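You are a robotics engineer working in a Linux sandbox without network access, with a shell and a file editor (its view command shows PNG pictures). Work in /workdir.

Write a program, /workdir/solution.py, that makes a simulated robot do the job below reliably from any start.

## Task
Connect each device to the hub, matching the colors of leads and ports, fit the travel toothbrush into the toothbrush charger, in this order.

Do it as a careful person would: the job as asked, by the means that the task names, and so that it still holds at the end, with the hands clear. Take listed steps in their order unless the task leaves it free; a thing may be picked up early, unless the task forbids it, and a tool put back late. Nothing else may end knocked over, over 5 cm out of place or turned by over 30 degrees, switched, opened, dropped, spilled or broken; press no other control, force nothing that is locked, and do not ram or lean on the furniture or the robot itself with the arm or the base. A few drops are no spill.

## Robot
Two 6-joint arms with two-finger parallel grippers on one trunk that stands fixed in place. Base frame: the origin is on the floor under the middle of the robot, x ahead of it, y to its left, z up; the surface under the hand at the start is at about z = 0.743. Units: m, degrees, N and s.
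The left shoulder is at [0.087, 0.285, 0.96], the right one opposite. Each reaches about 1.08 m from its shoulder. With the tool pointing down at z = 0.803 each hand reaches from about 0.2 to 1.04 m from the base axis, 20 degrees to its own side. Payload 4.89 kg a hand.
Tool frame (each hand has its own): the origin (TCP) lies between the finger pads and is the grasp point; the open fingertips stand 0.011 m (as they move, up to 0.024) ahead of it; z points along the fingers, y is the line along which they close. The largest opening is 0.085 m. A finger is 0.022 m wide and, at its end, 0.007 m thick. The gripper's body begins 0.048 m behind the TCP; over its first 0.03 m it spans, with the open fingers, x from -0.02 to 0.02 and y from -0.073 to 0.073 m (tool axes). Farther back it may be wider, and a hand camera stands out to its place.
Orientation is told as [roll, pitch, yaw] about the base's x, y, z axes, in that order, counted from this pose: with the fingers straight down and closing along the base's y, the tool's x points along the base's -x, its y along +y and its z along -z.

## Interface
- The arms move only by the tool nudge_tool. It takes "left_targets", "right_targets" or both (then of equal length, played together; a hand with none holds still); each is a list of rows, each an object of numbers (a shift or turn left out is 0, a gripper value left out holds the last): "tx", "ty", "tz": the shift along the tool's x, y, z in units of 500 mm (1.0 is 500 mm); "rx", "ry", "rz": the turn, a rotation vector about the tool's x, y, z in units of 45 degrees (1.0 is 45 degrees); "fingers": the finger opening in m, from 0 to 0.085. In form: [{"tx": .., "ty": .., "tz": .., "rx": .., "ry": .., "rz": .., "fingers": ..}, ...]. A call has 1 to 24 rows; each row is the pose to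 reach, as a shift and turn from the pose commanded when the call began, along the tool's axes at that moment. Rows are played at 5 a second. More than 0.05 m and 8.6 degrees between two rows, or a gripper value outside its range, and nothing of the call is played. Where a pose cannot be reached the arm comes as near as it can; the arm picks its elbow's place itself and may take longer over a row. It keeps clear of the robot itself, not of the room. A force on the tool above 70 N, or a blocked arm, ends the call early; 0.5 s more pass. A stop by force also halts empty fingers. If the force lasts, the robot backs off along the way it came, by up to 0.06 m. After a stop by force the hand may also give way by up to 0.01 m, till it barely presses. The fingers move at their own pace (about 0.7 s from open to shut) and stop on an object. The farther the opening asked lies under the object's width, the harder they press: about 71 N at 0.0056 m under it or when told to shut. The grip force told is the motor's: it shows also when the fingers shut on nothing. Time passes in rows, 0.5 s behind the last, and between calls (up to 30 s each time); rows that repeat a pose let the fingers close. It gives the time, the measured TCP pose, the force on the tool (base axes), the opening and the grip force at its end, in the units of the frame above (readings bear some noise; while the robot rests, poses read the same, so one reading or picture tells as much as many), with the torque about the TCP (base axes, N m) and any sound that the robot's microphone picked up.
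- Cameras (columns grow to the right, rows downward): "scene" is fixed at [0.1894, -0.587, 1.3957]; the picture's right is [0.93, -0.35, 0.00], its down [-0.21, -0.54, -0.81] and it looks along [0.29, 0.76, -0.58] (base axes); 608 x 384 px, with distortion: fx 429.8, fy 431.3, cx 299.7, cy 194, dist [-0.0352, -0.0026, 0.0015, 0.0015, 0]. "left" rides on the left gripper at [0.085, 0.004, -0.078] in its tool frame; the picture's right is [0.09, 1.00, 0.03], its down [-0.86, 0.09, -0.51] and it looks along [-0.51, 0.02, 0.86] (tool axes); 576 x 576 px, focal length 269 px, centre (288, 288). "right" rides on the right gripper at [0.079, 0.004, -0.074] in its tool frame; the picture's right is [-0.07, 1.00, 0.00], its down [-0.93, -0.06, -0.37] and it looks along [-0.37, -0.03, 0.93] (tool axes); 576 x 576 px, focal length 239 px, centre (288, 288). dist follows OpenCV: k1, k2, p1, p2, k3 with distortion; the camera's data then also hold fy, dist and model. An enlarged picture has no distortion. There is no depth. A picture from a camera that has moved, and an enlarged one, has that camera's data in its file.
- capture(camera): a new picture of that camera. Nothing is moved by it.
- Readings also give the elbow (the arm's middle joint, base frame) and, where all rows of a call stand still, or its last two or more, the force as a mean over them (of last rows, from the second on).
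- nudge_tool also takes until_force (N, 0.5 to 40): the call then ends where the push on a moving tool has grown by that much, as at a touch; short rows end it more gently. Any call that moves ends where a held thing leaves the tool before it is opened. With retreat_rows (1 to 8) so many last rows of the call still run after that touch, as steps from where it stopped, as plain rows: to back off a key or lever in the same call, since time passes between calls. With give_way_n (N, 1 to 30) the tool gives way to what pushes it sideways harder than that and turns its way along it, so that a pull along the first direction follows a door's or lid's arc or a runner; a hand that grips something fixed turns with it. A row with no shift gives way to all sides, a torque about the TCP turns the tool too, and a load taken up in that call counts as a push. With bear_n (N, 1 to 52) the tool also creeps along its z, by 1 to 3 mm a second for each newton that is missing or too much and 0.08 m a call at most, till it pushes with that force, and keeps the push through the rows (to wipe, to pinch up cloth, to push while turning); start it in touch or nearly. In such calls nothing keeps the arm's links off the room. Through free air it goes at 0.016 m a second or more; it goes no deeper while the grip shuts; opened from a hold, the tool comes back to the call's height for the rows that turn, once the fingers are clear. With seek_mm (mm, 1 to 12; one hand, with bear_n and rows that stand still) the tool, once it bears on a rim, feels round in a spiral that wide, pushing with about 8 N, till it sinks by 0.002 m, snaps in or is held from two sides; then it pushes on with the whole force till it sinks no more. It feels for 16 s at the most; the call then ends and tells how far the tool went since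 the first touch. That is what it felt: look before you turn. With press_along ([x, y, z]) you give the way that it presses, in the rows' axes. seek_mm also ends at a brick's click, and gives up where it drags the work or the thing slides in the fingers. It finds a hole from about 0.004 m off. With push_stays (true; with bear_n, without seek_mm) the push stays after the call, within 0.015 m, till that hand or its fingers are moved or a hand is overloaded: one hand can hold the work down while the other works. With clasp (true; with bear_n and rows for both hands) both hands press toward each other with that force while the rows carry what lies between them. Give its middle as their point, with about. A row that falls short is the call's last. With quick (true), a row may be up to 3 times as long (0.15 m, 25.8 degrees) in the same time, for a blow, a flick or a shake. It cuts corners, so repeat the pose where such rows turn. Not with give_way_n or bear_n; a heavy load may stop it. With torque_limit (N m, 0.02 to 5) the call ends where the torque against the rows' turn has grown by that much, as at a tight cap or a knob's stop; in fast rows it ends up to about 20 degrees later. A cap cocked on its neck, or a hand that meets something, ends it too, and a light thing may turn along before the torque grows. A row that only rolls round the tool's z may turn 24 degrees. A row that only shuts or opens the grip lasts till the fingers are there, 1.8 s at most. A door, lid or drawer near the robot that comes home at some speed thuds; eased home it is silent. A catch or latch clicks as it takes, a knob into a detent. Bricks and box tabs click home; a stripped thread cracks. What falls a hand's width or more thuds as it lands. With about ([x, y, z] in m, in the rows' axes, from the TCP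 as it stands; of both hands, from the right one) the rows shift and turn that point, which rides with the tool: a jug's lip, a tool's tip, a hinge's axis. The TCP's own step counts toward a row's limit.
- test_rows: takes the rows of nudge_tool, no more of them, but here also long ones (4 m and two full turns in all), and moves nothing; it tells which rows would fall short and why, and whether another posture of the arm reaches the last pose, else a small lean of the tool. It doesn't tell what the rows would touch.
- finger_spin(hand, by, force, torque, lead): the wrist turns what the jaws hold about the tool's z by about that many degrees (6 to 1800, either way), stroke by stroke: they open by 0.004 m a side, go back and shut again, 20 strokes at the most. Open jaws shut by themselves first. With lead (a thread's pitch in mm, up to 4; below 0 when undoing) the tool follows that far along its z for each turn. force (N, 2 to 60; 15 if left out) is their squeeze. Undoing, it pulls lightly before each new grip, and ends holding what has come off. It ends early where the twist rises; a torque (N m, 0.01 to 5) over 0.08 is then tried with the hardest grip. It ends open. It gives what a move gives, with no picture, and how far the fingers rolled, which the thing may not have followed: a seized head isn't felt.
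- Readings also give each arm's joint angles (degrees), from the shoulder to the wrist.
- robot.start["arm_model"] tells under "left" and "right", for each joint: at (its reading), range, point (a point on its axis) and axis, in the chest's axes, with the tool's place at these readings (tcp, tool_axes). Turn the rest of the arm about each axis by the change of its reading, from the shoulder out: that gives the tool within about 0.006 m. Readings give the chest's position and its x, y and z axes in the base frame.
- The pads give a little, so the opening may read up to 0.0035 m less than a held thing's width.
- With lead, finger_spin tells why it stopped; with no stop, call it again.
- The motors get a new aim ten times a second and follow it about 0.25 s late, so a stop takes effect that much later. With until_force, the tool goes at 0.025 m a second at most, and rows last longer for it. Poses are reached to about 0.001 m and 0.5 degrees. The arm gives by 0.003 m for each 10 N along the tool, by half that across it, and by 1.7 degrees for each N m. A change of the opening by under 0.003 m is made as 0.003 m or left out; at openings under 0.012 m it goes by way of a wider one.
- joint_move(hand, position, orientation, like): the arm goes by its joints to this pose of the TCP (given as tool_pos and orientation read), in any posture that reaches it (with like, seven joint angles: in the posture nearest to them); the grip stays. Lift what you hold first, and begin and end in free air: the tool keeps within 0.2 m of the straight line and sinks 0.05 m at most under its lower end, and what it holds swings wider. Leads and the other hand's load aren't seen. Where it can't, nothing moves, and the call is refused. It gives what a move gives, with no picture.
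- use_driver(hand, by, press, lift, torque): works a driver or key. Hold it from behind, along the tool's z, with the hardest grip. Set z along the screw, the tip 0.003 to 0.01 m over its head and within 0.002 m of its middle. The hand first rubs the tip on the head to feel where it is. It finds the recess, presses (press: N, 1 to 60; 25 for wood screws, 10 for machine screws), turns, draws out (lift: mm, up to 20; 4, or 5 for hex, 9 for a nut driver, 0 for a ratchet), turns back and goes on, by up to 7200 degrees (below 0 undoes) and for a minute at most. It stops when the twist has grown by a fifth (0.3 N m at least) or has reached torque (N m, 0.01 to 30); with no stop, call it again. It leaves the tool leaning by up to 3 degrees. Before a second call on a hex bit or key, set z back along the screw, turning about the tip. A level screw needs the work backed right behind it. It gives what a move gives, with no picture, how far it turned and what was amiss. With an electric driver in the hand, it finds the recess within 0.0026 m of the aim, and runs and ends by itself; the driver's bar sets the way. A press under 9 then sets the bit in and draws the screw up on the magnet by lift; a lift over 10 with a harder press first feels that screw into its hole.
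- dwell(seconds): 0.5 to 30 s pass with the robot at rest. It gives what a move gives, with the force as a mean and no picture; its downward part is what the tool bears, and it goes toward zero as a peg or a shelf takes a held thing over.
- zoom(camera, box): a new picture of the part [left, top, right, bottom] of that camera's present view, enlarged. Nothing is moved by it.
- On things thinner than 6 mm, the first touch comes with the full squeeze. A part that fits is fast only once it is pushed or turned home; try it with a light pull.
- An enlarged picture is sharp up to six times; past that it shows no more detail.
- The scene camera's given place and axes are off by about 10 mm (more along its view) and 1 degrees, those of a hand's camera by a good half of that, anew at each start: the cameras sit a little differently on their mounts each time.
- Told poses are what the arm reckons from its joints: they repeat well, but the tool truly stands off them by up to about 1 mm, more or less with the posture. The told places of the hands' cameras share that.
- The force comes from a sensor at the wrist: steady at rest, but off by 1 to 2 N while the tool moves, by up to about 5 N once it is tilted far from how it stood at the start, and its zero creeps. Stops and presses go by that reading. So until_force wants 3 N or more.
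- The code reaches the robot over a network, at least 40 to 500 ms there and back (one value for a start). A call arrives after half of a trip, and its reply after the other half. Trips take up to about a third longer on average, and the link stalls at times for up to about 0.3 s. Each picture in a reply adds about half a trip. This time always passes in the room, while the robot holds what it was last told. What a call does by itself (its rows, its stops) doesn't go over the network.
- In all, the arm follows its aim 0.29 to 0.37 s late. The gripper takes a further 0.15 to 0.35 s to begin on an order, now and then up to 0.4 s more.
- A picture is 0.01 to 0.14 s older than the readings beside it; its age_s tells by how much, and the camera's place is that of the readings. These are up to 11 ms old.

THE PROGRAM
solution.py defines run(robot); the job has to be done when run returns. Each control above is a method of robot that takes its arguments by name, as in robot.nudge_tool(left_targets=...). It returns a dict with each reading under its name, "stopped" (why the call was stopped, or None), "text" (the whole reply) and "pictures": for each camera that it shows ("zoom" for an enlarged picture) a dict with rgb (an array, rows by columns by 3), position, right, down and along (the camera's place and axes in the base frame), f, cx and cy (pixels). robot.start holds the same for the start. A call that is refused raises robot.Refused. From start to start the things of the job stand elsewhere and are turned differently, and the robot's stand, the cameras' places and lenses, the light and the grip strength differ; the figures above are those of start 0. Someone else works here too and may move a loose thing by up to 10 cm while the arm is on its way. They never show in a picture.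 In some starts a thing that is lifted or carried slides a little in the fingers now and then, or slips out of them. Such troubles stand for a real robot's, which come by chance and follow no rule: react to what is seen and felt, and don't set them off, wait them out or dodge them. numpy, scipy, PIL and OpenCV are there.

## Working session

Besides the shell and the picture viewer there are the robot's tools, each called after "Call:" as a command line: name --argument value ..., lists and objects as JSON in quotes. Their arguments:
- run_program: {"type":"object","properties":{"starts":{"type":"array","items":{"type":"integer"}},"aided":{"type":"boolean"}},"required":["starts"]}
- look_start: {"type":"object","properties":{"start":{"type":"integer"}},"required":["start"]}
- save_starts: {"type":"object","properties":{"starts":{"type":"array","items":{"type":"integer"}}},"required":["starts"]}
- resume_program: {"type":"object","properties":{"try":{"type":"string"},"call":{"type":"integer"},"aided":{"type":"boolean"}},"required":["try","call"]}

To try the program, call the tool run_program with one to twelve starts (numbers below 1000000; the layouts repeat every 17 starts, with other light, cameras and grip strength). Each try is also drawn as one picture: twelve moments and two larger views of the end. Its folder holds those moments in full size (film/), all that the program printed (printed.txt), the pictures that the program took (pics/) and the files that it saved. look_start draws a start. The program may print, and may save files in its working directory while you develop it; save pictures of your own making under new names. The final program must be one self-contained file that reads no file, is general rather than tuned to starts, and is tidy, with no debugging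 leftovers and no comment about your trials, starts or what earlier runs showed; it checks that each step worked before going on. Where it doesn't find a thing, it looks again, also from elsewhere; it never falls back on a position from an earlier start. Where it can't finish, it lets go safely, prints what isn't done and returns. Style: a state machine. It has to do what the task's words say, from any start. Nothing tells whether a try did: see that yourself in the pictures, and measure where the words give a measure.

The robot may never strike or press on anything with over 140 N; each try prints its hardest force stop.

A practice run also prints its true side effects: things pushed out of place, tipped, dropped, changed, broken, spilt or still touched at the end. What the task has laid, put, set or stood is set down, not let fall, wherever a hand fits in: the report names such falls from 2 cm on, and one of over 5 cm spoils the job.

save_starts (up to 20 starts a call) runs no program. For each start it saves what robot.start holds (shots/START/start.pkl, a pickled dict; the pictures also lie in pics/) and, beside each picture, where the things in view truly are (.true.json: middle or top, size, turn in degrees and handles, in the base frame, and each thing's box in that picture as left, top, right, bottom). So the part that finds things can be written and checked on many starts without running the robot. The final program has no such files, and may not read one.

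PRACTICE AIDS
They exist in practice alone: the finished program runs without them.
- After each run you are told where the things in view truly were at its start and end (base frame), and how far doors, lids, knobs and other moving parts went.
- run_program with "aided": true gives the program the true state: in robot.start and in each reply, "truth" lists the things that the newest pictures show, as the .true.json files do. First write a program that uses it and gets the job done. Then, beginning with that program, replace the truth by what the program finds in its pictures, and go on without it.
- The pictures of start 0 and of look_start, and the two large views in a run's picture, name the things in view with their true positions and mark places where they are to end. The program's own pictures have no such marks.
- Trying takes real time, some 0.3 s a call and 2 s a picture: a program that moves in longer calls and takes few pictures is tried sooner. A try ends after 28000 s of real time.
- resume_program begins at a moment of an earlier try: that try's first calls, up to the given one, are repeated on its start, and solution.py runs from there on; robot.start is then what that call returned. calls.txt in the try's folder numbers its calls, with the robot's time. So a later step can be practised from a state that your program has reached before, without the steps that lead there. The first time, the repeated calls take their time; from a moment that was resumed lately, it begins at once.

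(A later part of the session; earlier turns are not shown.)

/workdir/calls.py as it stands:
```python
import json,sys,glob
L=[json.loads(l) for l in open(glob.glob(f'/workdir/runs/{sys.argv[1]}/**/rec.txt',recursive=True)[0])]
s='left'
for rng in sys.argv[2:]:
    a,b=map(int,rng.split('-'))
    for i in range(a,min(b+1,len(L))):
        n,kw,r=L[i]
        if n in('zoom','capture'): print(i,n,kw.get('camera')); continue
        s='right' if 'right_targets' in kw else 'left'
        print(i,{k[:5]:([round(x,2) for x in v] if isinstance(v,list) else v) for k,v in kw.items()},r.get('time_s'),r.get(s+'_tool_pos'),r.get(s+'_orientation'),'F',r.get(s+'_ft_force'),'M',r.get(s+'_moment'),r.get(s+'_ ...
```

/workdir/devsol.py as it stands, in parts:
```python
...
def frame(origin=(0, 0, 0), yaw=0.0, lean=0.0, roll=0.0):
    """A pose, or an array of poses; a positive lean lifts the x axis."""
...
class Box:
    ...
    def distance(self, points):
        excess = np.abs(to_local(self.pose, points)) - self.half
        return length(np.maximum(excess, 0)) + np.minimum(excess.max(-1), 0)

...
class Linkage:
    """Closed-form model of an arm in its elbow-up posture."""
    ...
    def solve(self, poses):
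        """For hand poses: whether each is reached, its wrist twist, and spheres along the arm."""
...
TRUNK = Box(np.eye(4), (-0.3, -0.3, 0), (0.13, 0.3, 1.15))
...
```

Call:
run_program --starts '[0,5,7,10,14,15,19,23,26,21]' --aided true

```text
start 0: the program ran to its end; ended at 929 s after 334 calls; force stops 0; side effects: none; picture: runs/015_start0/film.png
truly, at the start (base frame, m): green lead middle [0.366, 0.258, 0.746]; green flat plug middle [0.373, 0.448, 0.749], turned -24.0 degrees; green round plug middle [0.494, 0.234, 0.749], turned -35.0 degrees; orange lead middle [0.485, -0.159, 0.746]; orange flat plug middle [0.604, -0.067, 0.749], turned -71.0 degrees; orange round plug middle [0.598, -0.235, 0.749], turned -88.0 degrees; blue lead middle [0.469, 0.195, 0.746]; blue flat plug middle [0.578, 0.286, 0.749], turned -92.0 degrees; blue round plug middle [0.591, 0.108, 0.749], turned -111.0 degrees; travel toothbrush middle [0.618, -0.187, 0.825], turned -69.0 degrees; toothbrush charger top [0.641, 0.259, 0.788], turned -86.0 degrees
truly, at the end (base frame, m): green lead middle [0.494, 0.139, 0.767]; green flat plug middle [0.606, 0.081, 0.768], turned -86.0 degrees; green round plug middle [0.595, 0.256, 0.768], turned -86.0 degrees; orange lead middle [0.5, 0.232, 0.764]; orange flat plug middle [0.603, 0.128, 0.767], turned -87.0 degrees; orange round plug middle [0.587, 0.386, 0.768], turned -86.0 degrees; blue lead middle [0.499, -0.027, 0.752]; blue flat plug middle [0.608, 0.036, 0.768], turned -88.0 degrees; blue round plug middle [0.617, -0.103, 0.768], turned -87.0 degrees; travel toothbrush middle [0.642, 0.259, 0.87], turned -44.0 degrees; toothbrush charger top [0.641, 0.259, 0.788], turned -86.0 degrees

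start 5: the program ran to its end; ended at 1023 s after 341 calls; force stops 0; side effects: none; picture: runs/015_start5/film.png
truly, at the start (base frame, m): green lead middle [0.368, 0.183, 0.741]; green flat plug middle [0.501, 0.327, 0.748], turned -63.0 degrees; green round plug middle [0.437, 0.081, 0.748], turned -52.0 degrees; orange lead middle [0.534, -0.224, 0.744]; orange flat plug middle [0.583, -0.086, 0.748], turned -53.0 degrees; orange round plug middle [0.698, -0.267, 0.748], turned -86.0 degrees; blue lead middle [0.509, 0.177, 0.744]; blue flat plug middle [0.616, 0.205, 0.748], turned -93.0 degrees; blue round plug middle [0.621, 0.057, 0.748], turned -112.0 degrees; travel toothbrush middle [0.612, -0.36, 0.827], turned -86.0 degrees; toothbrush charger top [0.708, 0.167, 0.788], turned -96.0 degrees
truly, at the end (base frame, m): green lead middle [0.545, 0.065, 0.767]; green flat plug middle [0.637, -0.001, 0.769], turned -96.0 degrees; green round plug middle [0.66, 0.172, 0.767], turned -96.0 degrees; orange lead middle [0.576, 0.165, 0.768]; orange flat plug middle [0.643, 0.05, 0.768], turned -97.0 degrees; orange round plug middle [0.675, 0.301, 0.767], turned -96.0 degrees; blue lead middle [0.512, -0.085, 0.751]; blue flat plug middle [0.631, -0.053, 0.769], turned -97.0 degrees; blue round plug middle [0.619, -0.185, 0.767], turned -97.0 degrees; travel toothbrush middle [0.709, 0.167, 0.874], turned -86.0 degrees; toothbrush charger top [0.708, 0.167, 0.788], turned -96.0 degrees

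start 7: the program ran to its end; ended at 865 s after 331 calls; force stops 0; side effects: none; picture: runs/015_start7/film.png
truly, at the start (base frame, m): green lead middle [0.516, 0.254, 0.735]; green flat plug middle [0.651, 0.276, 0.739], turned -121.0 degrees; green round plug middle [0.57, 0.102, 0.739], turned -117.0 degrees; orange lead middle [0.395, -0.259, 0.735]; orange flat plug middle [0.49, -0.273, 0.739], turned -151.0 degrees; orange round plug middle [0.47, -0.401, 0.739], turned -138.0 degrees; blue lead middle [0.501, -0.064, 0.735]; blue flat plug middle [0.561, 0.069, 0.739], turned -64.0 degrees; blue round plug middle [0.65, -0.181, 0.739], turned -107.0 degrees; travel toothbrush middle [0.744, -0.375, 0.819], turned -100.0 degrees; toothbrush charger top [0.704, 0.087, 0.78], turned -96.0 degrees
truly, at the end (base frame, m): green lead middle [0.561, -0.002, 0.741]; green flat plug middle [0.638, -0.082, 0.758], turned -97.0 degrees; green round plug middle [0.656, 0.092, 0.758], turned -95.0 degrees; orange lead middle [0.583, 0.067, 0.748]; orange flat plug middle [0.643, -0.033, 0.757], turned -97.0 degrees; orange round plug middle [0.669, 0.221, 0.758], turned -95.0 degrees; blue lead middle [0.561, -0.119, 0.747]; blue flat plug middle [0.633, -0.13, 0.758], turned -97.0 degrees; blue round plug middle [0.618, -0.266, 0.758], turned -96.0 degrees; travel toothbrush middle [0.705, 0.087, 0.866], turned -145.0 degrees; toothbrush charger top [0.704, 0.087, 0.78], turned -96.0 degrees

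start 10: the program ran to its end; ended at 864 s after 337 calls; force stops 0; side effects: none; picture: runs/015_start10/film.png
truly, at the start (base frame, m): green lead middle [0.408, 0.144, 0.74]; green flat plug middle [0.483, 0.272, 0.744], turned -91.0 degrees; green round plug middle [0.549, 0.084, 0.744], turned -58.0 degrees; orange lead middle [0.454, -0.311, 0.74]; orange flat plug middle [0.556, -0.211, 0.744], turned -77.0 degrees; orange round plug middle [0.583, -0.346, 0.744], turned -69.0 degrees; blue lead middle [0.431, -0.107, 0.74]; blue flat plug middle [0.511, -0.022, 0.744], turned -83.0 degrees; blue round plug middle [0.573, -0.099, 0.744], turned -61.0 degrees; travel toothbrush middle [0.572, -0.272, 0.824], turned -98.0 degrees; toothbrush charger top [0.668, 0.131, 0.785], turned -94.0 degrees
truly, at the end (base frame, m): green lead middle [0.539, -0.001, 0.748]; green flat plug middle [0.602, -0.04, 0.765], turned -94.0 degrees; green round plug middle [0.619, 0.135, 0.763], turned -94.0 degrees; orange lead middle [0.549, 0.106, 0.756]; orange flat plug middle [0.606, 0.014, 0.765], turned -94.0 degrees; orange round plug middle [0.628, 0.264, 0.763], turned -94.0 degrees; blue lead middle [0.475, -0.152, 0.747]; blue flat plug middle [0.598, -0.092, 0.765], turned -95.0 degrees; blue round plug middle [0.593, -0.224, 0.763], turned -94.0 degrees; travel toothbrush middle [0.669, 0.132, 0.871], turned -83.0 degrees; toothbrush charger top [0.668, 0.131, 0.785], turned -94.0 degrees
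PARK_BRUSH: the thing was held up on its way
PARK_BRUSH: the thing was held up on its way

start 14: the program ran to its end; ended at 983 s after 384 calls; force stops 0; side effects: none; picture: runs/015_start14/film.png
truly, at the start (base frame, m): green lead middle [0.268, 0.275, 0.744]; green flat plug middle [0.31, 0.419, 0.748], turned -56.0 degrees; green round plug middle [0.417, 0.262, 0.748], turned -56.0 degrees; orange lead middle [0.369, -0.234, 0.744]; orange flat plug middle [0.448, -0.088, 0.748], turned -36.0 degrees; orange round plug middle [0.498, -0.287, 0.748], turned -70.0 degrees; blue lead middle [0.397, 0.19, 0.745]; blue flat plug middle [0.531, 0.201, 0.748], turned -151.0 degrees; blue round plug middle [0.4, 0.009, 0.748], turned -148.0 degrees; travel toothbrush middle [0.46, -0.208, 0.824], turned -91.0 degrees; toothbrush charger top [0.572, 0.274, 0.787], turned -84.0 degrees
truly, at the end (base frame, m): green lead middle [0.438, 0.163, 0.768]; green flat plug middle [0.543, 0.095, 0.768], turned -84.0 degrees; green round plug middle [0.526, 0.268, 0.766], turned -83.0 degrees; orange lead middle [0.43, 0.24, 0.768]; orange flat plug middle [0.537, 0.143, 0.767], turned -84.0 degrees; orange round plug middle [0.512, 0.398, 0.766], turned -84.0 degrees; blue lead middle [0.439, -0.03, 0.751]; blue flat plug middle [0.548, 0.046, 0.767], turned -84.0 degrees; blue round plug middle [0.564, -0.089, 0.767], turned -84.0 degrees; travel toothbrush middle [0.573, 0.273, 0.87], turned -49.0 degrees; toothbrush charger top [0.572, 0.274, 0.787], turned -84.0 degrees
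PICK_PLUG: the fingers met something on their way

start 15: the program ran to its end; ended at 792 s after 316 calls; force stops 0; side effects: none; picture: runs/015_start15/film.png
truly, at the start (base frame, m): green lead middle [0.487, 0.166, 0.749]; green flat plug middle [0.579, 0.25, 0.753], turned -76.0 degrees; green round plug middle [0.633, 0.102, 0.753], turned -83.0 degrees; orange lead middle [0.327, -0.197, 0.744]; orange flat plug middle [0.425, -0.132, 0.753], turned -125.0 degrees; orange round plug middle [0.452, -0.312, 0.753], turned -109.0 degrees; blue lead middle [0.458, 0.009, 0.75]; blue flat plug middle [0.525, 0.16, 0.753], turned -28.0 degrees; blue round plug middle [0.584, -0.025, 0.753], turned -85.0 degrees; travel toothbrush middle [0.617, -0.283, 0.835], turned -67.0 degrees; toothbrush charger top [0.689, 0.182, 0.795], turned -91.0 degrees
truly, at the end (base frame, m): green lead middle [0.546, 0.087, 0.758]; green flat plug middle [0.633, 0.008, 0.774], turned -92.0 degrees; green round plug middle [0.639, 0.183, 0.773], turned -90.0 degrees; orange lead middle [0.551, 0.219, 0.764]; orange flat plug middle [0.634, 0.06, 0.774], turned -92.0 degrees; orange round plug middle [0.642, 0.313, 0.773], turned -91.0 degrees; blue lead middle [0.516, -0.116, 0.757]; blue flat plug middle [0.632, -0.044, 0.774], turned -91.0 degrees; blue round plug middle [0.63, -0.177, 0.773], turned -92.0 degrees; travel toothbrush middle [0.69, 0.182, 0.883], turned -67.0 degrees; toothbrush charger top [0.689, 0.182, 0.795], turned -91.0 degrees

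start 19: the program ran to its end; ended at 896 s after 312 calls; force stops 0; side effects: none; picture: runs/015_start19/film.png
truly, at the start (base frame, m): green lead middle [0.478, 0.273, 0.751]; green flat plug middle [0.641, 0.334, 0.754], turned -99.0 degrees; green round plug middle [0.532, 0.178, 0.755], turned -76.0 degrees; orange lead middle [0.462, -0.219, 0.751]; orange flat plug middle [0.562, -0.129, 0.754], turned -96.0 degrees; orange round plug middle [0.581, -0.281, 0.755], turned -64.0 degrees; blue lead middle [0.505, 0.109, 0.751]; blue flat plug middle [0.602, 0.223, 0.754], turned -80.0 degrees; blue round plug middle [0.637, 0.036, 0.755], turned -80.0 degrees; travel toothbrush middle [0.714, -0.3, 0.838], turned -74.0 degrees; toothbrush charger top [0.745, 0.2, 0.798], turned -88.0 degrees
truly, at the end (base frame, m): green lead middle [0.625, 0.155, 0.761]; green flat plug middle [0.707, 0.023, 0.772], turned -89.0 degrees; green round plug middle [0.695, 0.198, 0.775], turned -88.0 degrees; orange lead middle [0.634, 0.155, 0.768]; orange flat plug middle [0.705, 0.069, 0.772], turned -88.0 degrees; orange round plug middle [0.689, 0.327, 0.775], turned -86.0 degrees; blue lead middle [0.608, -0.05, 0.76]; blue flat plug middle [0.709, -0.022, 0.773], turned -89.0 degrees; blue round plug middle [0.71, -0.162, 0.775], turned -88.0 degrees; toothbrush charger top [0.745, 0.2, 0.798], turned -88.0 degrees

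start 23: the program ran to its end; ended at 1337 s after 605 calls; force stops 0; side effects: none; picture: runs/015_start23/film.png
truly, at the start (base frame, m): green lead middle [0.363, 0.318, 0.75]; green flat plug middle [0.498, 0.395, 0.754], turned -90.0 degrees; green round plug middle [0.454, 0.193, 0.754], turned -111.0 degrees; orange lead middle [0.299, -0.14, 0.747]; orange flat plug middle [0.381, 0.016, 0.754], turned -54.0 degrees; orange round plug middle [0.421, -0.203, 0.754], turned -70.0 degrees; blue lead middle [0.36, -0.043, 0.751]; blue flat plug middle [0.43, 0.098, 0.754], turned -53.0 degrees; blue round plug middle [0.501, -0.143, 0.754], turned -86.0 degrees; travel toothbrush middle [0.766, -0.231, 0.829], turned -112.0 degrees; toothbrush charger top [0.613, 0.184, 0.793], turned -84.0 degrees
truly, at the end (base frame, m): green lead middle [0.485, 0.078, 0.76]; green flat plug middle [0.585, 0.005, 0.772], turned -85.0 degrees; green round plug middle [0.567, 0.179, 0.772], turned -83.0 degrees; orange lead middle [0.462, 0.161, 0.765]; orange flat plug middle [0.581, 0.051, 0.772], turned -84.0 degrees; orange round plug middle [0.553, 0.308, 0.772], turned -84.0 degrees; blue lead middle [0.484, -0.104, 0.757]; blue flat plug middle [0.59, -0.041, 0.772], turned -85.0 degrees; blue round plug middle [0.606, -0.179, 0.772], turned -84.0 degrees; travel toothbrush middle [0.586, 0.105, 0.761], turned -73.0 degrees; toothbrush charger top [0.613, 0.184, 0.793], turned -84.0 degrees
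SEAT_BRUSH: the thing slipped out of the fingers
SEAT_BRUSH: the thing slipped out of the fingers
PICK_BRUSH: there is no room for a grip
PICK_BRUSH: there is no room for a grip
PICK_BRUSH: there is no room for a grip
PICK_BRUSH: there is no room for a grip
PICK_BRUSH: there is no room for a grip
PICK_BRUSH: there is no room for a grip
PICK_BRUSH: there is no room for a grip
PICK_BRUSH: there is no room for a grip
PICK_BRUSH: there is no room for a grip
PICK_BRUSH: there is no room for a grip
Not done: the toothbrush is not in its charger.

start 26: the program ran to its end; ended at 889 s after 331 calls; force stops 0; side effects: none; picture: runs/015_start26/film.png
truly, at the start (base frame, m): green lead middle [0.457, 0.155, 0.736]; green flat plug middle [0.521, 0.268, 0.74], turned -65.0 degrees; green round plug middle [0.607, 0.145, 0.74], turned -61.0 degrees; orange lead middle [0.301, -0.156, 0.732]; orange flat plug middle [0.428, -0.023, 0.74], turned -55.0 degrees; orange round plug middle [0.389, -0.249, 0.74], turned -74.0 degrees; blue lead middle [0.385, -0.05, 0.736]; blue flat plug middle [0.52, 0.039, 0.74], turned -88.0 degrees; blue round plug middle [0.463, -0.08, 0.74], turned -48.0 degrees; travel toothbrush middle [0.725, -0.361, 0.818], turned -94.0 degrees; toothbrush charger top [0.677, 0.09, 0.78], turned -95.0 degrees
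truly, at the end (base frame, m): green lead middle [0.541, 0.044, 0.747]; green flat plug middle [0.612, -0.079, 0.76], turned -96.0 degrees; green round plug middle [0.63, 0.095, 0.759], turned -95.0 degrees; orange lead middle [0.544, 0.077, 0.746]; orange flat plug middle [0.616, -0.03, 0.76], turned -95.0 degrees; orange round plug middle [0.642, 0.224, 0.759], turned -95.0 degrees; blue lead middle [0.485, -0.179, 0.744]; blue flat plug middle [0.607, -0.128, 0.76], turned -96.0 degrees; blue round plug middle [0.595, -0.264, 0.759], turned -95.0 degrees; travel toothbrush middle [0.677, 0.089, 0.865], turned -153.0 degrees; toothbrush charger top [0.677, 0.09, 0.78], turned -95.0 degrees

start 21: the program ran to its end; ended at 900 s after 351 calls; force stops 0; side effects: none; picture: runs/015_start21/film.png
truly, at the start (base frame, m): green lead middle [0.321, 0.315, 0.735]; green flat plug middle [0.478, 0.371, 0.741], turned -91.0 degrees; green round plug middle [0.393, 0.216, 0.741], turned -115.0 degrees; orange lead middle [0.419, -0.057, 0.737]; orange flat plug middle [0.568, -0.034, 0.742], turned -122.0 degrees; orange round plug middle [0.471, -0.197, 0.741], turned -121.0 degrees; blue lead middle [0.435, 0.072, 0.738]; blue flat plug middle [0.488, 0.213, 0.741], turned -59.0 degrees; blue round plug middle [0.584, 0.049, 0.741], turned -59.0 degrees; travel toothbrush middle [0.611, -0.127, 0.818], turned -74.0 degrees; toothbrush charger top [0.653, 0.332, 0.78], turned -87.0 degrees
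truly, at the end (base frame, m): green lead middle [0.53, 0.208, 0.744]; green flat plug middle [0.611, 0.155, 0.762], turned -88.0 degrees; green round plug middle [0.606, 0.329, 0.759], turned -86.0 degrees; orange lead middle [0.511, 0.299, 0.761]; orange flat plug middle [0.608, 0.207, 0.762], turned -87.0 degrees; orange round plug middle [0.599, 0.459, 0.759], turned -87.0 degrees; blue lead middle [0.502, 0.032, 0.745]; blue flat plug middle [0.614, 0.102, 0.762], turned -87.0 degrees; blue round plug middle [0.627, -0.03, 0.759], turned -87.0 degrees; travel toothbrush middle [0.654, 0.333, 0.864], turned -74.0 degrees; toothbrush charger top [0.653, 0.332, 0.78], turned -87.0 degrees
```

```bash
cd /workdir && ./lg 015_start19 270 999 survey | tail -22; echo; grep -n "SETBACK" runs/015_start23/log.txt | head -3; ./lg 015_start23 270 380 'survey|port|miss' | cut -c1-170
```

```text
[273] hover [-1.6,0.1,0.3] [-0.0,-0.4,0.0] 0.9571
[275] closed 0.0288 for 0.02904 force [0.4,1.1,-0.3] [0.2,0.3,-0.5] [0.2,-0.1,-0.1]
[275] == SEAT_BRUSH 
[275] carry route (1) gap 0.01445
[279] regauge [-1.2,0.0,0.3] [0.0,0.3,-0.1] 0.5553
[282]    >> stopped in row 12 (right hand): force
[282]    lowered [-0.4585,0.2856,0.0245] [1.0,1.0,1.0]
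[284]    pushed [-0.5391,0.4767,0.0363] [1.8,3.4,10.4]
[285]    pushed [0.059,-0.6972,0.1763] [1.0,0.7,-0.6]
[294]    brush <[745.6,199.5,868.9] [2.5,-0.3,-0.1] sc 1.014 sup 0.73>
[294] brush ERR [-0.3,0.6,-2.3] -14 tilt 0
[299] == CHECK_PORTS 
[301] port (orange round) [-0.0,-0.3,0.0] [1.6,0.0,-0.5] 0.9391 home ERR [0.4,1.0,-0.8] -2
[303] port (green round) [0.2,-0.3,0.1] [0.1,-0.2,-0.2] 0.9402 home ERR [-0.3,0.4,-0.6] 0 tilt 89
[305] port (orange flat) [0.3,-0.4,-0.0] [0.1,0.4,-0.2] 0.8681 home ERR [0.1,0.9,-0.0] 0 tilt 91
[307] port (green flat) [0.1,0.2,-0.1] [-1.1,0.3,-0.0] 0.9528 home ERR [0.0,0.7,-0.0] 1
[310] port (blue flat) [0.2,0.5,-0.1] [-1.2,-0.2,-0.0] 0.9351 home ERR [-0.0,-0.4,-1.0] 1 tilt 89
[312] port (blue round) [0.0,-0.0,0.1] [-0.4,-0.4,-0.1] 0.9413 home ERR [-0.3,0.8,-0.8] 0
[312]    brush miss [0.0449,-1.1178,-0.7604]
[312] == FINISH 
[312]    brush miss [0.0449,-1.1178,-0.7604]
[312] cpu 76

250:[283 735s] !! SETBACK SEAT_BRUSH the thing slipped out of the fingers
284:[328 857s] !! SETBACK SEAT_BRUSH the thing slipped out of the fingers
310:[355 908s] !! SETBACK PICK_BRUSH there is no room for a grip
[277] == PICK_BRUSH 
[277] grip right [-8.7,0.0,6.8] [0.0,52.0,0.0] open 0.05447 run 0 direct True cost 1 gap 0.009739
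[280] hover [-0.6,0.2,0.1] [-0.0,-0.6,0.0] 0.9562
[282] closed 0.0265 for 0.02647 force [0.8,-0.9,-2.2] [0.8,-0.6,0.1] [-0.2,-0.1,-0.0]
[282] == SEAT_BRUSH 
[282] carry route (2) gap 0.01528
[283]    >> heard: thud
[283]    >> stopped in row 12 (right hand): the held thing left the tool; the commanded pose is now the measured one
[283] !! SETBACK SEAT_BRUSH the thing slipped out of the fingers
[292]    brush <[768.9,-262.5,895.1] [65.9,0.4,-0.3] sc 0.919 sup 0.00>
[292]    leaning brush <[768.9,-262.5,895.1] [65.9,0.4,-0.3] sc 0.919 sup 0.00>
[300]    brush <[773.5,-261.3,813.0] [-0.0,0.2,-0.1] sc 0.921 sup 0.83>
[300] brush ERR [0.4,-0.3,-0.8] 24 tilt 0
[305] == CHECK_PORTS 
[318] == PICK_BRUSH 
[318] grip left [-8.7,0.0,6.8] [0.0,52.0,0.0] open 0.05452 run 0 direct True cost 3.75 gap 0.01201
[323] hover [-0.6,-0.7,-0.0] [0.0,-0.3,0.1] 0.9566
[325] closed 0.0258 for 0.02652 force [2.0,-0.7,-2.6] [-0.4,0.0,-0.4] [-0.1,0.1,0.0]
[325] == SEAT_BRUSH 
[325] carry route (4) gap 0.0153
[328]    >> heard: thud
[328]    >> stopped in row 7 (left hand): the held thing left the tool; the commanded pose is now the measured one
[328] !! SETBACK SEAT_BRUSH the thing slipped out of the fingers
[336]    brush <[628.6,122.3,945.7] [-5.9,0.1,-0.2] sc 0.921 sup 0.03>
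[336]    leaning brush <[602.3,108.8,760.8] [-69.3,-83.7,-86.3] sc 0.914 sup 0.89>
[336]    ends -92.95 484.7
[336] brush ERR [1.9,-0.6,-0.3] -86
[342] == CHECK_PORTS 
[355] == PICK_BRUSH 
[355] !! SETBACK PICK_BRUSH there is no room for a grip
[362]    brush <[602.5,109.0,761.5] [-74.0,-83.7,89.3] sc 0.923 sup 0.90>
[362]    ends 333.5 -192.7
[362] brush ERR [1.9,-0.3,0.6] -91
[367] == CHECK_PORTS 
[380] == PICK_BRUSH 
[380] !! SETBACK PICK_BRUSH there is no room for a grip
```

View /workdir/runs/015_start23/film.png

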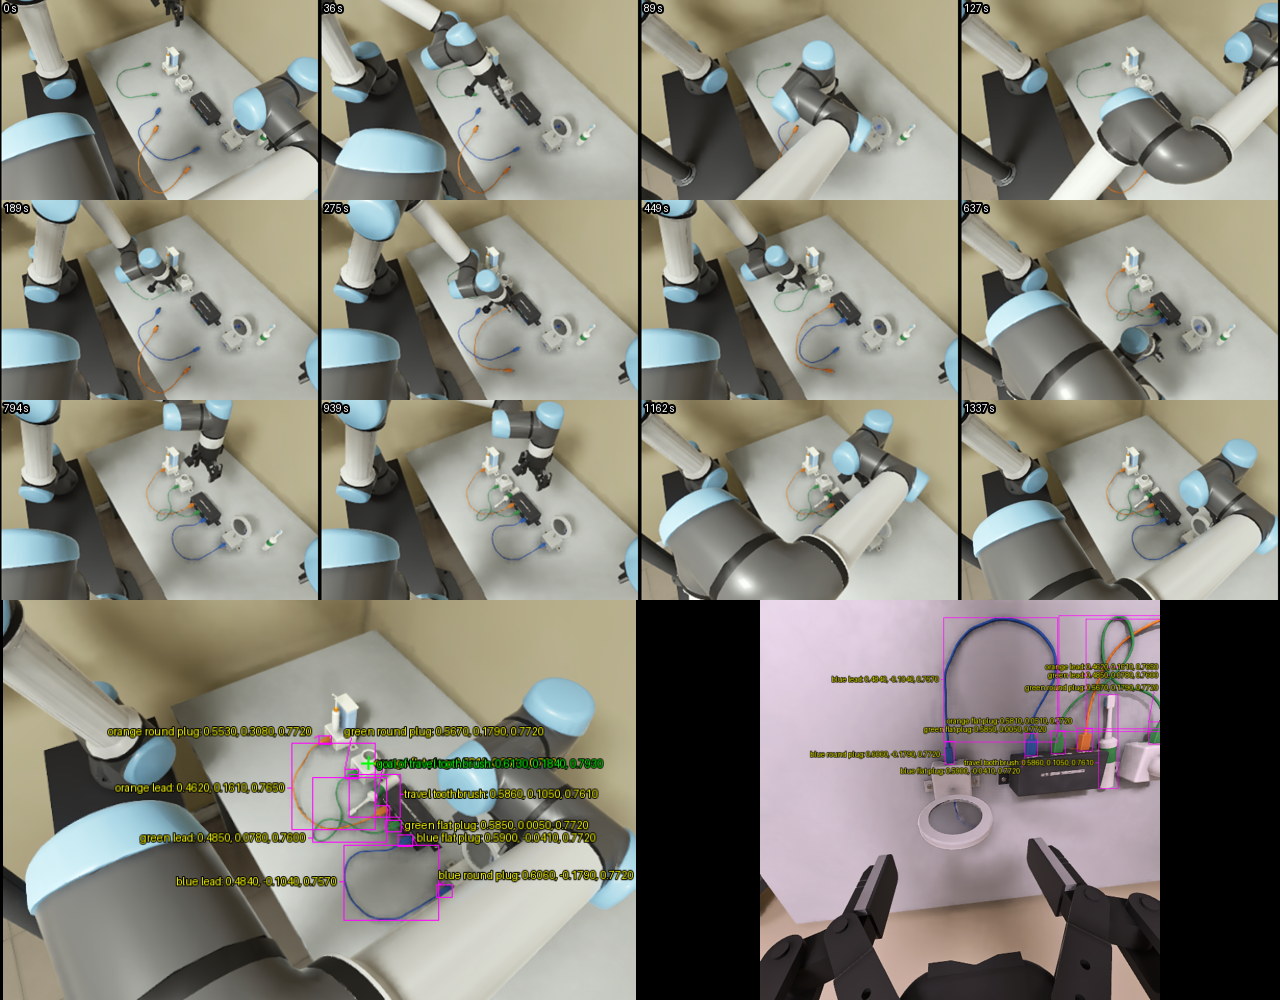

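```bash
cd /workdir && cat pics.py off.py dump.py t5.py; ls runs/015_start23/pics | sed -n 95,110p; ./lg 015_start10 0 130 'survey|port|miss' | sed -n 8,60p | cut -c1-170; ./sb 015_start14 5
```

```text
# pics.py RUN cols size call...   : tile the pictures returned by these calls
import sys,cv2,numpy as np,replay
run,cols,size=sys.argv[1],int(sys.argv[2]),int(sys.argv[3])
want=set()
for a in sys.argv[4:]:
    r=list(map(int,a.split('-'))); want|=set(range(r[0],r[-1]+1))
ims=[]
for i,(n,kw,r) in enumerate(replay.records(run)):
    if i in want:
        for p in r['pictures'].values():
            im=cv2.resize(cv2.imread(p['file']),(size,size),interpolation=cv2.INTER_AREA); cv2.putText(im,str(i),(3,16),0,0.6,(0,255,255),2); ims.append(im)
while len(ims)%cols: ims.append(ims[0]*0)
cv2.imwrite('v/t.png',np.vstack([np.hstack(ims[k:k+cols]) for k in range(0,len(ims),cols)]))
import pickle,glob,numpy as np,devsol
from devsol import *
np.set_printoptions(precision=3,suppress=True,linewidth=160)
def cases(run):
    for e in pickle.load(open(f'dump/{run}.pkl','rb')):
        if e[0]=='survey':
            p=Pilot.__new__(Pilot); p.scene=e[2]; p.hands=e[3]
        else: yield (p,*e[1:])
def case(run,n): return next(c for c in cases(run) if c[1]==n)
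def last(run):
    e=[e for e in pickle.load(open(f'dump/{run}.pkl','rb')) if e[0]=='survey'][-1]
    p=Pilot.__new__(Pilot); p.scene=e[2]; p.hands=e[3]; return p
import sys,pickle,copy,os,importlib.util,numpy as np
run=sys.argv[1]
spec=importlib.util.spec_from_file_location('devsol',f'runs/devsol_{run[:3]}.py'); D=importlib.util.module_from_spec(spec); sys.modules['devsol']=D; spec.loader.exec_module(D)
import replay
out=[]
def hands():
    hs=[]
    for h in D.DEBUG.things['pilot'].hands:
        c=copy.copy(h); c.robot=None; c.reply={k:v for k,v in h.reply.items() if k not in('pictures','truth')}; hs.append(copy.deepcopy(c))
    return hs
D.DEBUG.survey=lambda scene,views: out.append(('survey',D.DEBUG.n,copy.deepcopy(scene),hands()))
w=D.DEBUG.watch
def watch(**k):
    w(**k)
    if 'clutter' in k: out.append(('inspect',D.DEBUG.n,D.DEBUG.things['job'].key,k['plug'],k['clutter']))
D.DEBUG.watch=watch; D.DEBUG.out=open(os.devnull,'w')
replay.replay(run); pickle.dump(out,open(f'dump/{run}.pkl','wb')); print(run,len(out),D.DEBUG.n)
from off import *
import time,sys
for run in sys.argv[1:]:
    for p,n,key,plug,cl in cases(run):
        t=time.time(); hands=p.by_nearness(place(plug.pose),place(p.scene.seated_plug(key).pose))
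        G=[replace(g,cost=g.cost+2*r) for r,h in enumerate(hands) for g in plug_grips(p,h,key,plug,cl)]
        if min(g.cost for g in G)==0: continue
        print(run,n,key,len(cl),end=' '); best_grip(p,G,[],0.03)
        if run.endswith('14') and n>260: break
    print('t',time.time()-t)
120_zoom.json
120_zoom.png
125_zoom.json
125_zoom.png
137_zoom.json
137_zoom.png
139_zoom.json
139_zoom.png
141_zoom.json
141_zoom.png
142_zoom.json
142_zoom.png
145_zoom.json
145_zoom.png
147_zoom.json
147_zoom.png
[85] == PICK_BRUSH 
[85] grip right [-8.7,0.0,6.8] [0.0,52.0,0.0] open 0.056 run 0 direct True cost 0 gap 0.01289
[88] hover [-0.7,-0.3,0.5] [-0.0,-0.5,-0.0] 0.9487
[90] closed 0.028 for 0.028 force [-2.0,0.4,0.5] [-0.0,0.3,0.2] [-0.0,0.0,-0.1]
[90] == PARK_BRUSH 
[90] carry route (1) gap 0.0198
[93] regauge [-0.8,-0.6,0.3] [-0.0,-0.1,-0.0] 0.602
[94]    >> stopped in row 13 (right hand): force
[94] !! SETBACK PARK_BRUSH the thing was held up on its way
[94] == PARK_BRUSH 
[94] carry route (0) gap 0.04758
[96] regauge [-0.5,0.3,-4.5] [0.0,-0.1,0.1] 0.1884
[97]    >> stopped in row 13 (right hand): force
[97] !! SETBACK PARK_BRUSH the thing was held up on its way
[98]    >> stopped in row 4 (right hand): force
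[106]    brush <[723.6,-349.4,823.4] [35.7,0.0,-0.0] sc 0.976 sup 0.10>
[106]    leaning brush <[723.8,-349.4,805.7] [45.0,-0.0,0.0] sc 0.966 sup 0.72>
[106] brush ERR [-0.2,-0.4,-2.4] 21 tilt 0
[111] == PICK_PLUG (green round)
[117] inspect (green round) <[548.9,83.9,743.9] [31.8,-0.4,-0.5] sc 0.979 sup 0.93> ERR [-0.1,-0.1,-0.1] -0
[117] grip left [-10.3,0.0,21.5] [0.0,25.4,-0.0] open 0.02473 run 0 direct True cost 0 gap 0.06132
[120] hover [0.4,-0.2,0.3] [0.1,0.7,0.2] 0.9772
[122] closed 0.0127 for 0.01273 force [0.6,1.1,-0.2] [-0.1,-0.2,0.0] [0.3,0.2,0.1]
[122] carry route (0) gap 0.01984
[125] regauge [0.5,-0.4,-0.6] [0.1,2.6,0.1] 0.7925
[127]    >> stopped in row 11 (left hand): force
[128]    pushed [-2.42,-0.16,0.66] [-16.6,4.7,2.3]
[129]    >> heard: snap
[129]    pushed [0.7643,0.0106,0.6077] [-23.0,6.3,4.0]
[130]    pushed [0.8732,-0.0244,0.5251] [-38.0,8.1,6.0]
[151]    >> stopped in row 15 (left hand): force
[164] inspect (green flat) <[431.3,326.0,747.8] [-2.3,-0.3,2.2] sc 0.977 sup 0.92> ERR [0.3,1.0,-0.2] -0
[164] grip left [-8.2,0.0,21.7] [0.0,25.3,-0.0] open 0.0286 run 0 direct True cost 1 gap 0.02927
[167] hover [0.2,-0.6,0.1] [-0.2,0.4,0.4] 0.9686
[168]    >> left hand out of reach,approached as far as the arm can: row 2 (row 2: the arm would meet the robot's body; short by 0.007 m and 0.0 degrees)
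[168] !! SETBACK PICK_PLUG the fingers met something on their way
```

```bash
cd /workdir && python3 calls.py 015_start10 90-100; python3 calls.py 015_start14 165-170; python3 pics.py 015_start10 3 420 88 93 96 102-106; cp v/t.png v/a.png;  python3 pics.py 015_start23 3 480 330-336; cp v/t.png v/b.png; ./lg 015_start14 168 200 'survey|miss|brush'
```

```text
90 {'right': 2} 153.6 [0.5634, -0.2713, 0.8127] [-0.1, -52.0, -4.2] F [-2.0, 0.4, 0.5] M [-0.03, -0.06, -0.07] 0.028 
91 {'right': 19, 'until': 5.0} 161.6 [0.5287, -0.3307, 0.8498] [-0.1, -52.0, 30.3] F [-2.4, 1.8, -1.0] M [-0.11, -0.19, -0.39] 0.028 
92 {'right': 19, 'until': 5.0} 171.3 [0.7179, -0.3548, 0.8496] [0.6, -52.2, 35.5] F [-2.3, 1.4, -1.5] M [-0.06, -0.26, -0.35] 0.028 
93 zoom right
94 {'right': 16, 'until': 5.0} 174.7 [0.7182, -0.3547, 0.8302] [-0.2, -52.1, 36.1] F [-2.2, 1.7, 0.3] M [-0.07, -0.19, -0.35] 0.0276 stopped in row 13 (right hand): the force on the tool changed by as much as was asked; the commanded pose now 
95 {'right': 12, 'until': 5.0} 179.5 [0.718, -0.3529, 0.8497] [-0.2, -52.1, 35.7] F [-2.0, 1.3, -0.8] M [-0.1, -0.15, -0.32] 0.0276 
96 zoom right
97 {'right': 16, 'until': 5.0} 182.9 [0.7181, -0.3533, 0.8304] [-0.3, -52.2, 35.9] F [-1.9, 1.2, 0.2] M [-0.1, -0.19, -0.33] 0.0276 stopped in row 13 (right hand): the force on the tool changed by as much as was asked; the commanded pose now 
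98 {'right': 23, 'until': 3.5} 184.3 [0.7182, -0.3534, 0.8304] [0.0, -52.1, 35.7] F [-1.8, 1.8, 0.2] M [-0.11, -0.16, -0.37] 0.0276 stopped in row 4 (right hand): the force on the tool changed by as much as was asked; the commanded pose now l
99 {'right': 2} 185.8 [0.7182, -0.3535, 0.8304] [0.0, -52.1, 35.7] F [-1.9, 1.5, -0.4] M [-0.09, -0.19, -0.36] 0.0564 
100 {'right': 19, 'until': 8.0} 195.3 [0.6737, -0.3859, 0.9969] [0.0, -52.1, 35.7] F [-1.7, 1.5, -1.1] M [-0.06, -0.22, -0.33] 0.0564 
165 {'left_': 8} 370.5 [0.4231, 0.3267, 1.0019] [-0.1, -25.0, -2.4] F [0.4, 0.3, 1.9] M [-0.03, 0.19, -0.03] 0.0288 
166 {'left_': 18, 'until': 8.0} 380.0 [0.4238, 0.3263, 0.7993] [-0.1, -24.9, -2.4] F [0.5, 0.4, 1.6] M [-0.06, 0.19, -0.02] 0.0288 
167 zoom left
168 {'left_': 10, 'until': 5.0} 381.3 [0.4238, 0.3262, 0.7984] [-0.1, -24.9, -2.4] F [0.6, 0.3, 1.6] M [-0.03, 0.2, -0.01] 0.0288 
169 {'left_': 13} 384.7 [0.4235, 0.3263, 1.002] [-0.1, -24.9, -2.4] F [-0.2, -0.6, 1.2] M [0.09, 0.06, 0.01] 0.0288 
170 {'left_': 9} 387.1 [0.4077, 0.5427, 1.1618] [0.1, -0.3, 6.1] F [0.4, 0.0, 0.2] M [0.0, 0.04, 0.01] 0.0853 
[168]    >> left hand out of reach,approached as far as the arm can: row 2 (row 2: the arm would meet the robot's body; short by 0.007 m and 0.0 degrees)
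[168] !! SETBACK PICK_PLUG the fingers met something on their way
[181] == PICK_PLUG (orange flat)
[189] inspect (orange flat) <[448.2,-86.2,747.7] [53.7,0.1,-0.3] sc 0.980 sup 0.92> ERR [0.2,1.8,-0.3] -0
[189] grip left [-10.1,0.0,21.8] [0.0,24.9,0.0] open 0.02865 run 0 direct True cost 0 gap 0.1039
[192] hover [-0.1,-0.0,0.4] [-0.1,-0.1,-0.0] 0.9784
[194] closed 0.0168 for 0.01665 force [0.1,1.3,2.0] [-0.4,0.5,-0.8] [-0.1,0.0,-0.2]
[194] carry route (0) gap 0.01982
[197] regauge [-0.5,-0.1,-0.1] [0.1,1.5,-0.0] 0.6828
[199]    >> stopped in row 12 (left hand): force
[200]    >> heard: snap
[200]    pushed [0.1733,-0.824,0.2141] [-19.7,-1.8,4.4]
```

View /workdir/v/a.png

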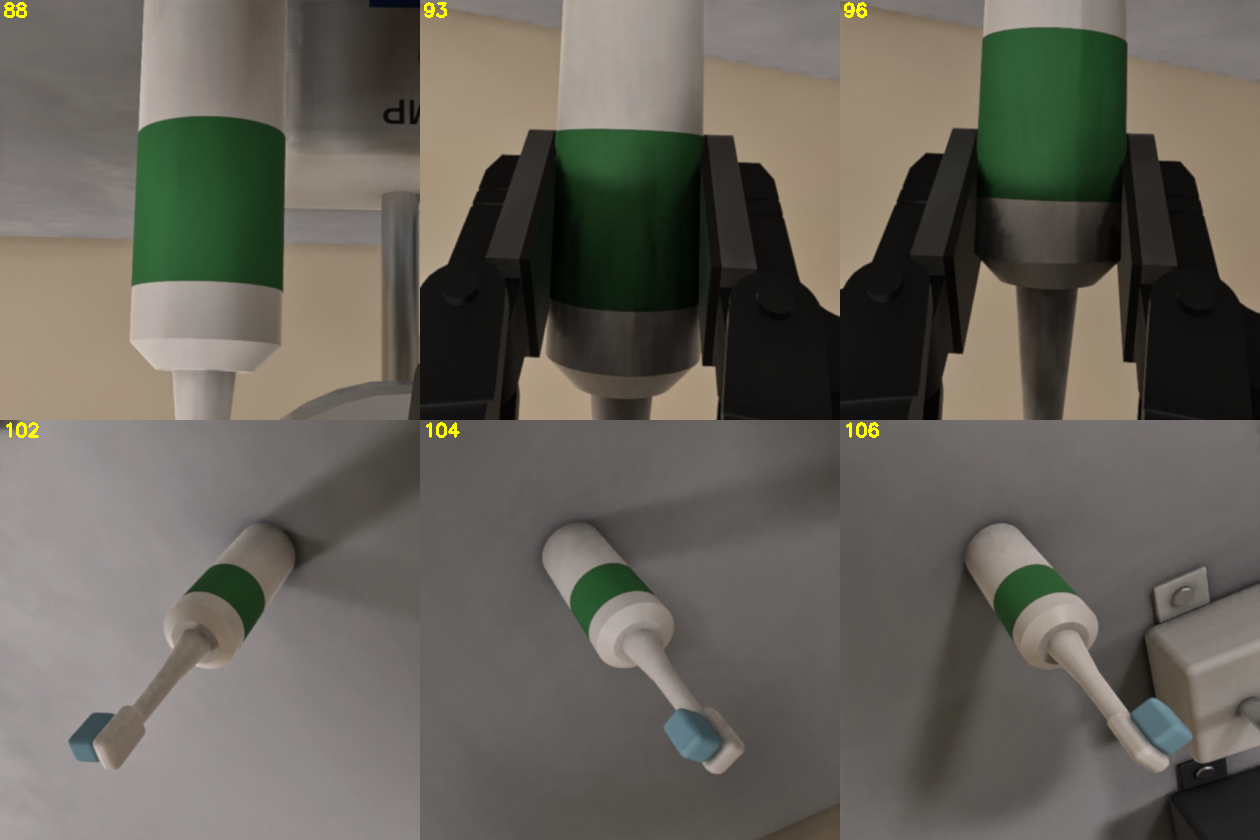

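View /workdir/v/b.png

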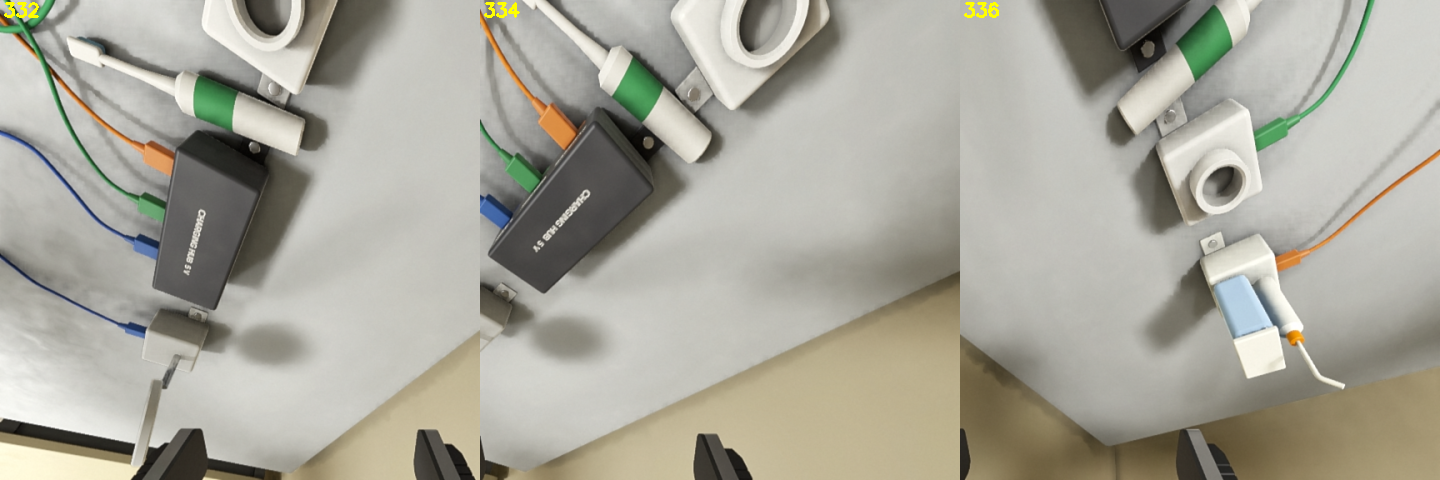

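```bash
cd /workdir && cat replay.py; grep -h "out of reach" runs/01[345]*/log.txt | cut -c1-170; cat > t6.py <<'E'
from off import *
import replay,glob,json
class R: pass
rows=[]
for d in sorted(glob.glob('runs/01[45]_*')):
    run=d[5:]
    recs=[json.loads(l) for l in open(d+'/rec.txt')]
    st=recs[0][2]
    for side in ('left','right'):
        L=Linkage(st['arm_model'][side],st['chest position'])
        for i,(n,kw,r) in enumerate(recs):
            if n!='nudge_tool' or side+'_targets' not in kw: continue
            ro,pi,ya=r[side+'_orientation']; P=frame(r[side+'_tool_pos'],ya,-pi,ro)
            _,_,arm=L.solve(P[None]); g=TRUNK.distance(arm[0])-0.055; k=g.argmin()
            rows.append((round(g[k],3),run,i,side,k,arm[0][k].round(3).tolist(),'reach' in r['text']))
rows.sort()
for r in rows[:14]: print(r)
print([r for r in rows if r[-1]])
print(L.base)
E
python3 t6.py
```

```text
import sys,pickle,numpy as np,cv2,glob
import json
def records(run):
    files={c:iter(sorted(glob.glob(f'runs/{run}/pics/*_{c}.png'),key=lambda f:int(f.split('/')[-1].split('_')[0]))) for c in ('left','right','scene','zoom')}
    for line in open(glob.glob(f'runs/{run}/**/rec.txt',recursive=True)[0]):
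        rec=json.loads(line)
        for c,p in rec[2]['pictures'].items(): p['file']=next(files[c],None)
        yield rec
def decode(r):
    r=dict(r); r['pictures']={k:dict(p) for k,p in r['pictures'].items()}
    for p in r['pictures'].values():
        if p['file'] is None: raise End('no more pictures')
        im=cv2.imread(p['file'])[:,:,::-1]
        if int(im.sum())!=p['rgb']: print('picture differs',p['file'])
        p['rgb']=im
    return r
class End(BaseException): pass
class Fake:
    fake=True
    class Refused(Exception): pass
    def __init__(s,run,stop=None):
        s.it=records(run); s.start=decode(next(s.it)[2]); s.n=0; s.stop=stop
    def __getattr__(s,name):
        def call(**kw):
            s.n+=1
            if s.stop and s.n>s.stop: raise End('stop')
            rec=next(s.it,None)
            if rec is None or rec[0]!=name: raise End(f'diverged at {s.n}: {name} vs {rec and rec[0]}')
            return decode(rec[2])
        return call
def replay(run,stop=None):
    import devsol
    devsol.DEBUG.n=0; devsol.DEBUG.truth.clear()
    try: devsol.run(Fake(run,stop))
    except End as e: print(e)
    return devsol.DEBUG.things
if __name__=='__main__': replay(sys.argv[1],int(sys.argv[2]) if len(sys.argv)>2 else None)
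[250 531s]    >> left hand out of reach, approached as far as the arm can: row 4 (row 4: the arm would meet the other arm; short by 0.008 m and 1.0 degrees)
[257 542s]    >> right hand out of reach, approached as far as the arm can: row 21 (row 21: the arm would meet the other arm; short by 0.033 m and 1.0 degrees)
[258 542s]    >> right hand out of reach, approached as far as the arm can: row 1 (row 1: the arm would meet the other arm; short by 0.027 m and 0.0 degrees)
[278 583s]    >> right hand out of reach, approached as far as the arm can: row 21 (row 21: the arm would meet the other arm; short by 0.034 m and 1.0 degrees)
[279 584s]    >> right hand out of reach, approached as far as the arm can: row 1 (row 1: the arm would meet the other arm; short by 0.027 m and 0.0 degrees)
[299 624s]    >> right hand out of reach, approached as far as the arm can: row 21 (row 21: the arm would meet the other arm; short by 0.041 m and 2.0 degrees)
[300 625s]    >> right hand out of reach, approached as far as the arm can: row 1 (row 1: the arm would meet the other arm; short by 0.027 m and 0.0 degrees)
[320 665s]    >> right hand out of reach, approached as far as the arm can: row 21 (row 21: the arm would meet the other arm; short by 0.041 m and 2.0 degrees)
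[321 666s]    >> right hand out of reach, approached as far as the arm can: row 1 (row 1: the arm would meet the other arm; short by 0.027 m and 0.0 degrees)
[341 706s]    >> right hand out of reach, approached as far as the arm can: row 20 (row 20: the arm would meet the other arm; short by 0.011 m and 0.0 degrees)
[342 706s]    >> right hand out of reach, approached as far as the arm can: row 1 (row 1: the arm would meet the other arm; short by 0.027 m and 0.0 degrees)
[362 747s]    >> right hand out of reach, approached as far as the arm can: row 21 (row 21: the arm would meet the other arm; short by 0.037 m and 1.0 degrees)
[363 748s]    >> right hand out of reach, approached as far as the arm can: row 1 (row 1: the arm would meet the other arm; short by 0.027 m and 0.0 degrees)
[383 789s]    >> right hand out of reach, approached as far as the arm can: row 21 (row 21: the arm would meet the other arm; short by 0.021 m and 1.0 degrees)
[384 790s]    >> right hand out of reach, approached as far as the arm can: row 1 (row 1: the arm would meet the other arm; short by 0.03 m and 0.0 degrees)
[404 830s]    >> right hand out of reach, approached as far as the arm can: row 21 (row 21: the arm would meet the other arm; short by 0.034 m and 1.0 degrees)
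[405 831s]    >> right hand out of reach, approached as far as the arm can: row 1 (row 1: the arm would meet the other arm; short by 0.027 m and 0.0 degrees)
[436 892s]    >> right hand out of reach, approached as far as the arm can: row 20 (row 20: the arm would meet the other arm; short by 0.004 m and 0.0 degrees)
[168 381s]    >> left hand out of reach, approached as far as the arm can: row 2 (row 2: the arm would meet the robot's body; short by 0.007 m and 0.0 degrees)
(np.float64(-0.013), '014_start16', 31, 'right', np.int64(3), [0.172, -0.205, 1.14], False)
(np.float64(-0.002), '014_start16', 24, 'left', np.int64(3), [0.183, 0.127, 1.156], False)
(np.float64(-0.001), '014_start16', 37, 'right', np.int64(3), [0.184, -0.113, 1.107], False)
(np.float64(0.001), '014_start16', 16, 'left', np.int64(3), [0.186, 0.028, 1.124], False)
(np.float64(0.002), '014_start8', 200, 'right', np.int64(3), [0.187, -0.186, 1.003], False)
(np.float64(0.002), '014_start8', 202, 'right', np.int64(3), [0.187, -0.187, 0.973], False)
(np.float64(0.002), '014_start8', 203, 'right', np.int64(3), [0.187, -0.187, 0.973], False)
(np.float64(0.004), '014_start0', 263, 'left', np.int64(3), [0.189, 0.258, 0.99], False)
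(np.float64(0.004), '014_start0', 265, 'left', np.int64(3), [0.189, 0.259, 0.96], False)
(np.float64(0.004), '014_start0', 266, 'left', np.int64(3), [0.189, 0.259, 0.96], False)
(np.float64(0.006), '014_start1', 117, 'right', np.int64(3), [0.191, -0.04, 0.965], False)
(np.float64(0.007), '014_start3', 25, 'left', np.int64(3), [0.192, 0.211, 1.15], False)
(np.float64(0.009), '014_start1', 119, 'right', np.int64(3), [0.194, -0.038, 0.935], False)
(np.float64(0.009), '014_start1', 120, 'right', np.int64(3), [0.194, -0.038, 0.935], False)
[]
[ 0.06 -0.42  0.96]
```

```bash
cd /workdir && sed -i 's/g=TRUNK.distance(arm\[0\])-0.055/g=length(arm[0][:8]-L.base)-0.055/' t6.py && python3 t6.py | head -14
```

```text
(np.float64(0.098), '015_start14', 168, 'left', np.int64(7), [0.205, 0.467, 0.977], False)
(np.float64(0.099), '015_start14', 166, 'left', np.int64(7), [0.205, 0.467, 0.978], False)
(np.float64(0.106), '014_start1', 228, 'left', np.int64(7), [0.211, 0.462, 0.999], False)
(np.float64(0.108), '014_start1', 230, 'left', np.int64(7), [0.217, 0.464, 0.969], False)
(np.float64(0.108), '014_start1', 231, 'left', np.int64(7), [0.217, 0.464, 0.969], False)
(np.float64(0.116), '014_start12', 222, 'left', np.int64(7), [0.226, 0.447, 0.993], False)
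(np.float64(0.118), '014_start12', 224, 'left', np.int64(7), [0.23, 0.453, 0.965], False)
(np.float64(0.118), '014_start12', 225, 'left', np.int64(7), [0.23, 0.453, 0.965], False)
(np.float64(0.118), '015_start21', 241, 'left', np.int64(7), [0.207, 0.509, 0.976], False)
(np.float64(0.122), '015_start0', 262, 'left', np.int64(7), [0.205, 0.511, 1.003], False)
(np.float64(0.122), '015_start0', 263, 'left', np.int64(7), [0.205, 0.511, 1.003], False)
(np.float64(0.123), '014_start0', 265, 'left', np.int64(7), [0.237, 0.406, 0.965], False)
(np.float64(0.123), '014_start0', 266, 'left', np.int64(7), [0.237, 0.406, 0.965], False)
(np.float64(0.126), '014_start3', 193, 'left', np.int64(7), [0.203, 0.531, 0.969], False)
```

```bash
cd /workdir && ls runs/015_start14/film | head -20; python3 -c "
import cv2,glob
f=sorted(glob.glob('runs/015_start14/film/*'))
im=cv2.imread(f[0]);print(im.shape);cv2.imwrite('v/t.png',im)"
```

```text
00_0s.png
01_34s.png
02_59s.png
03_98s.png
04_138s.png
05_209s.png
06_274s.png
07_390s.png
08_561s.png
09_769s.png
10_856s.png
11_983s.png
(400, 640, 3)
```

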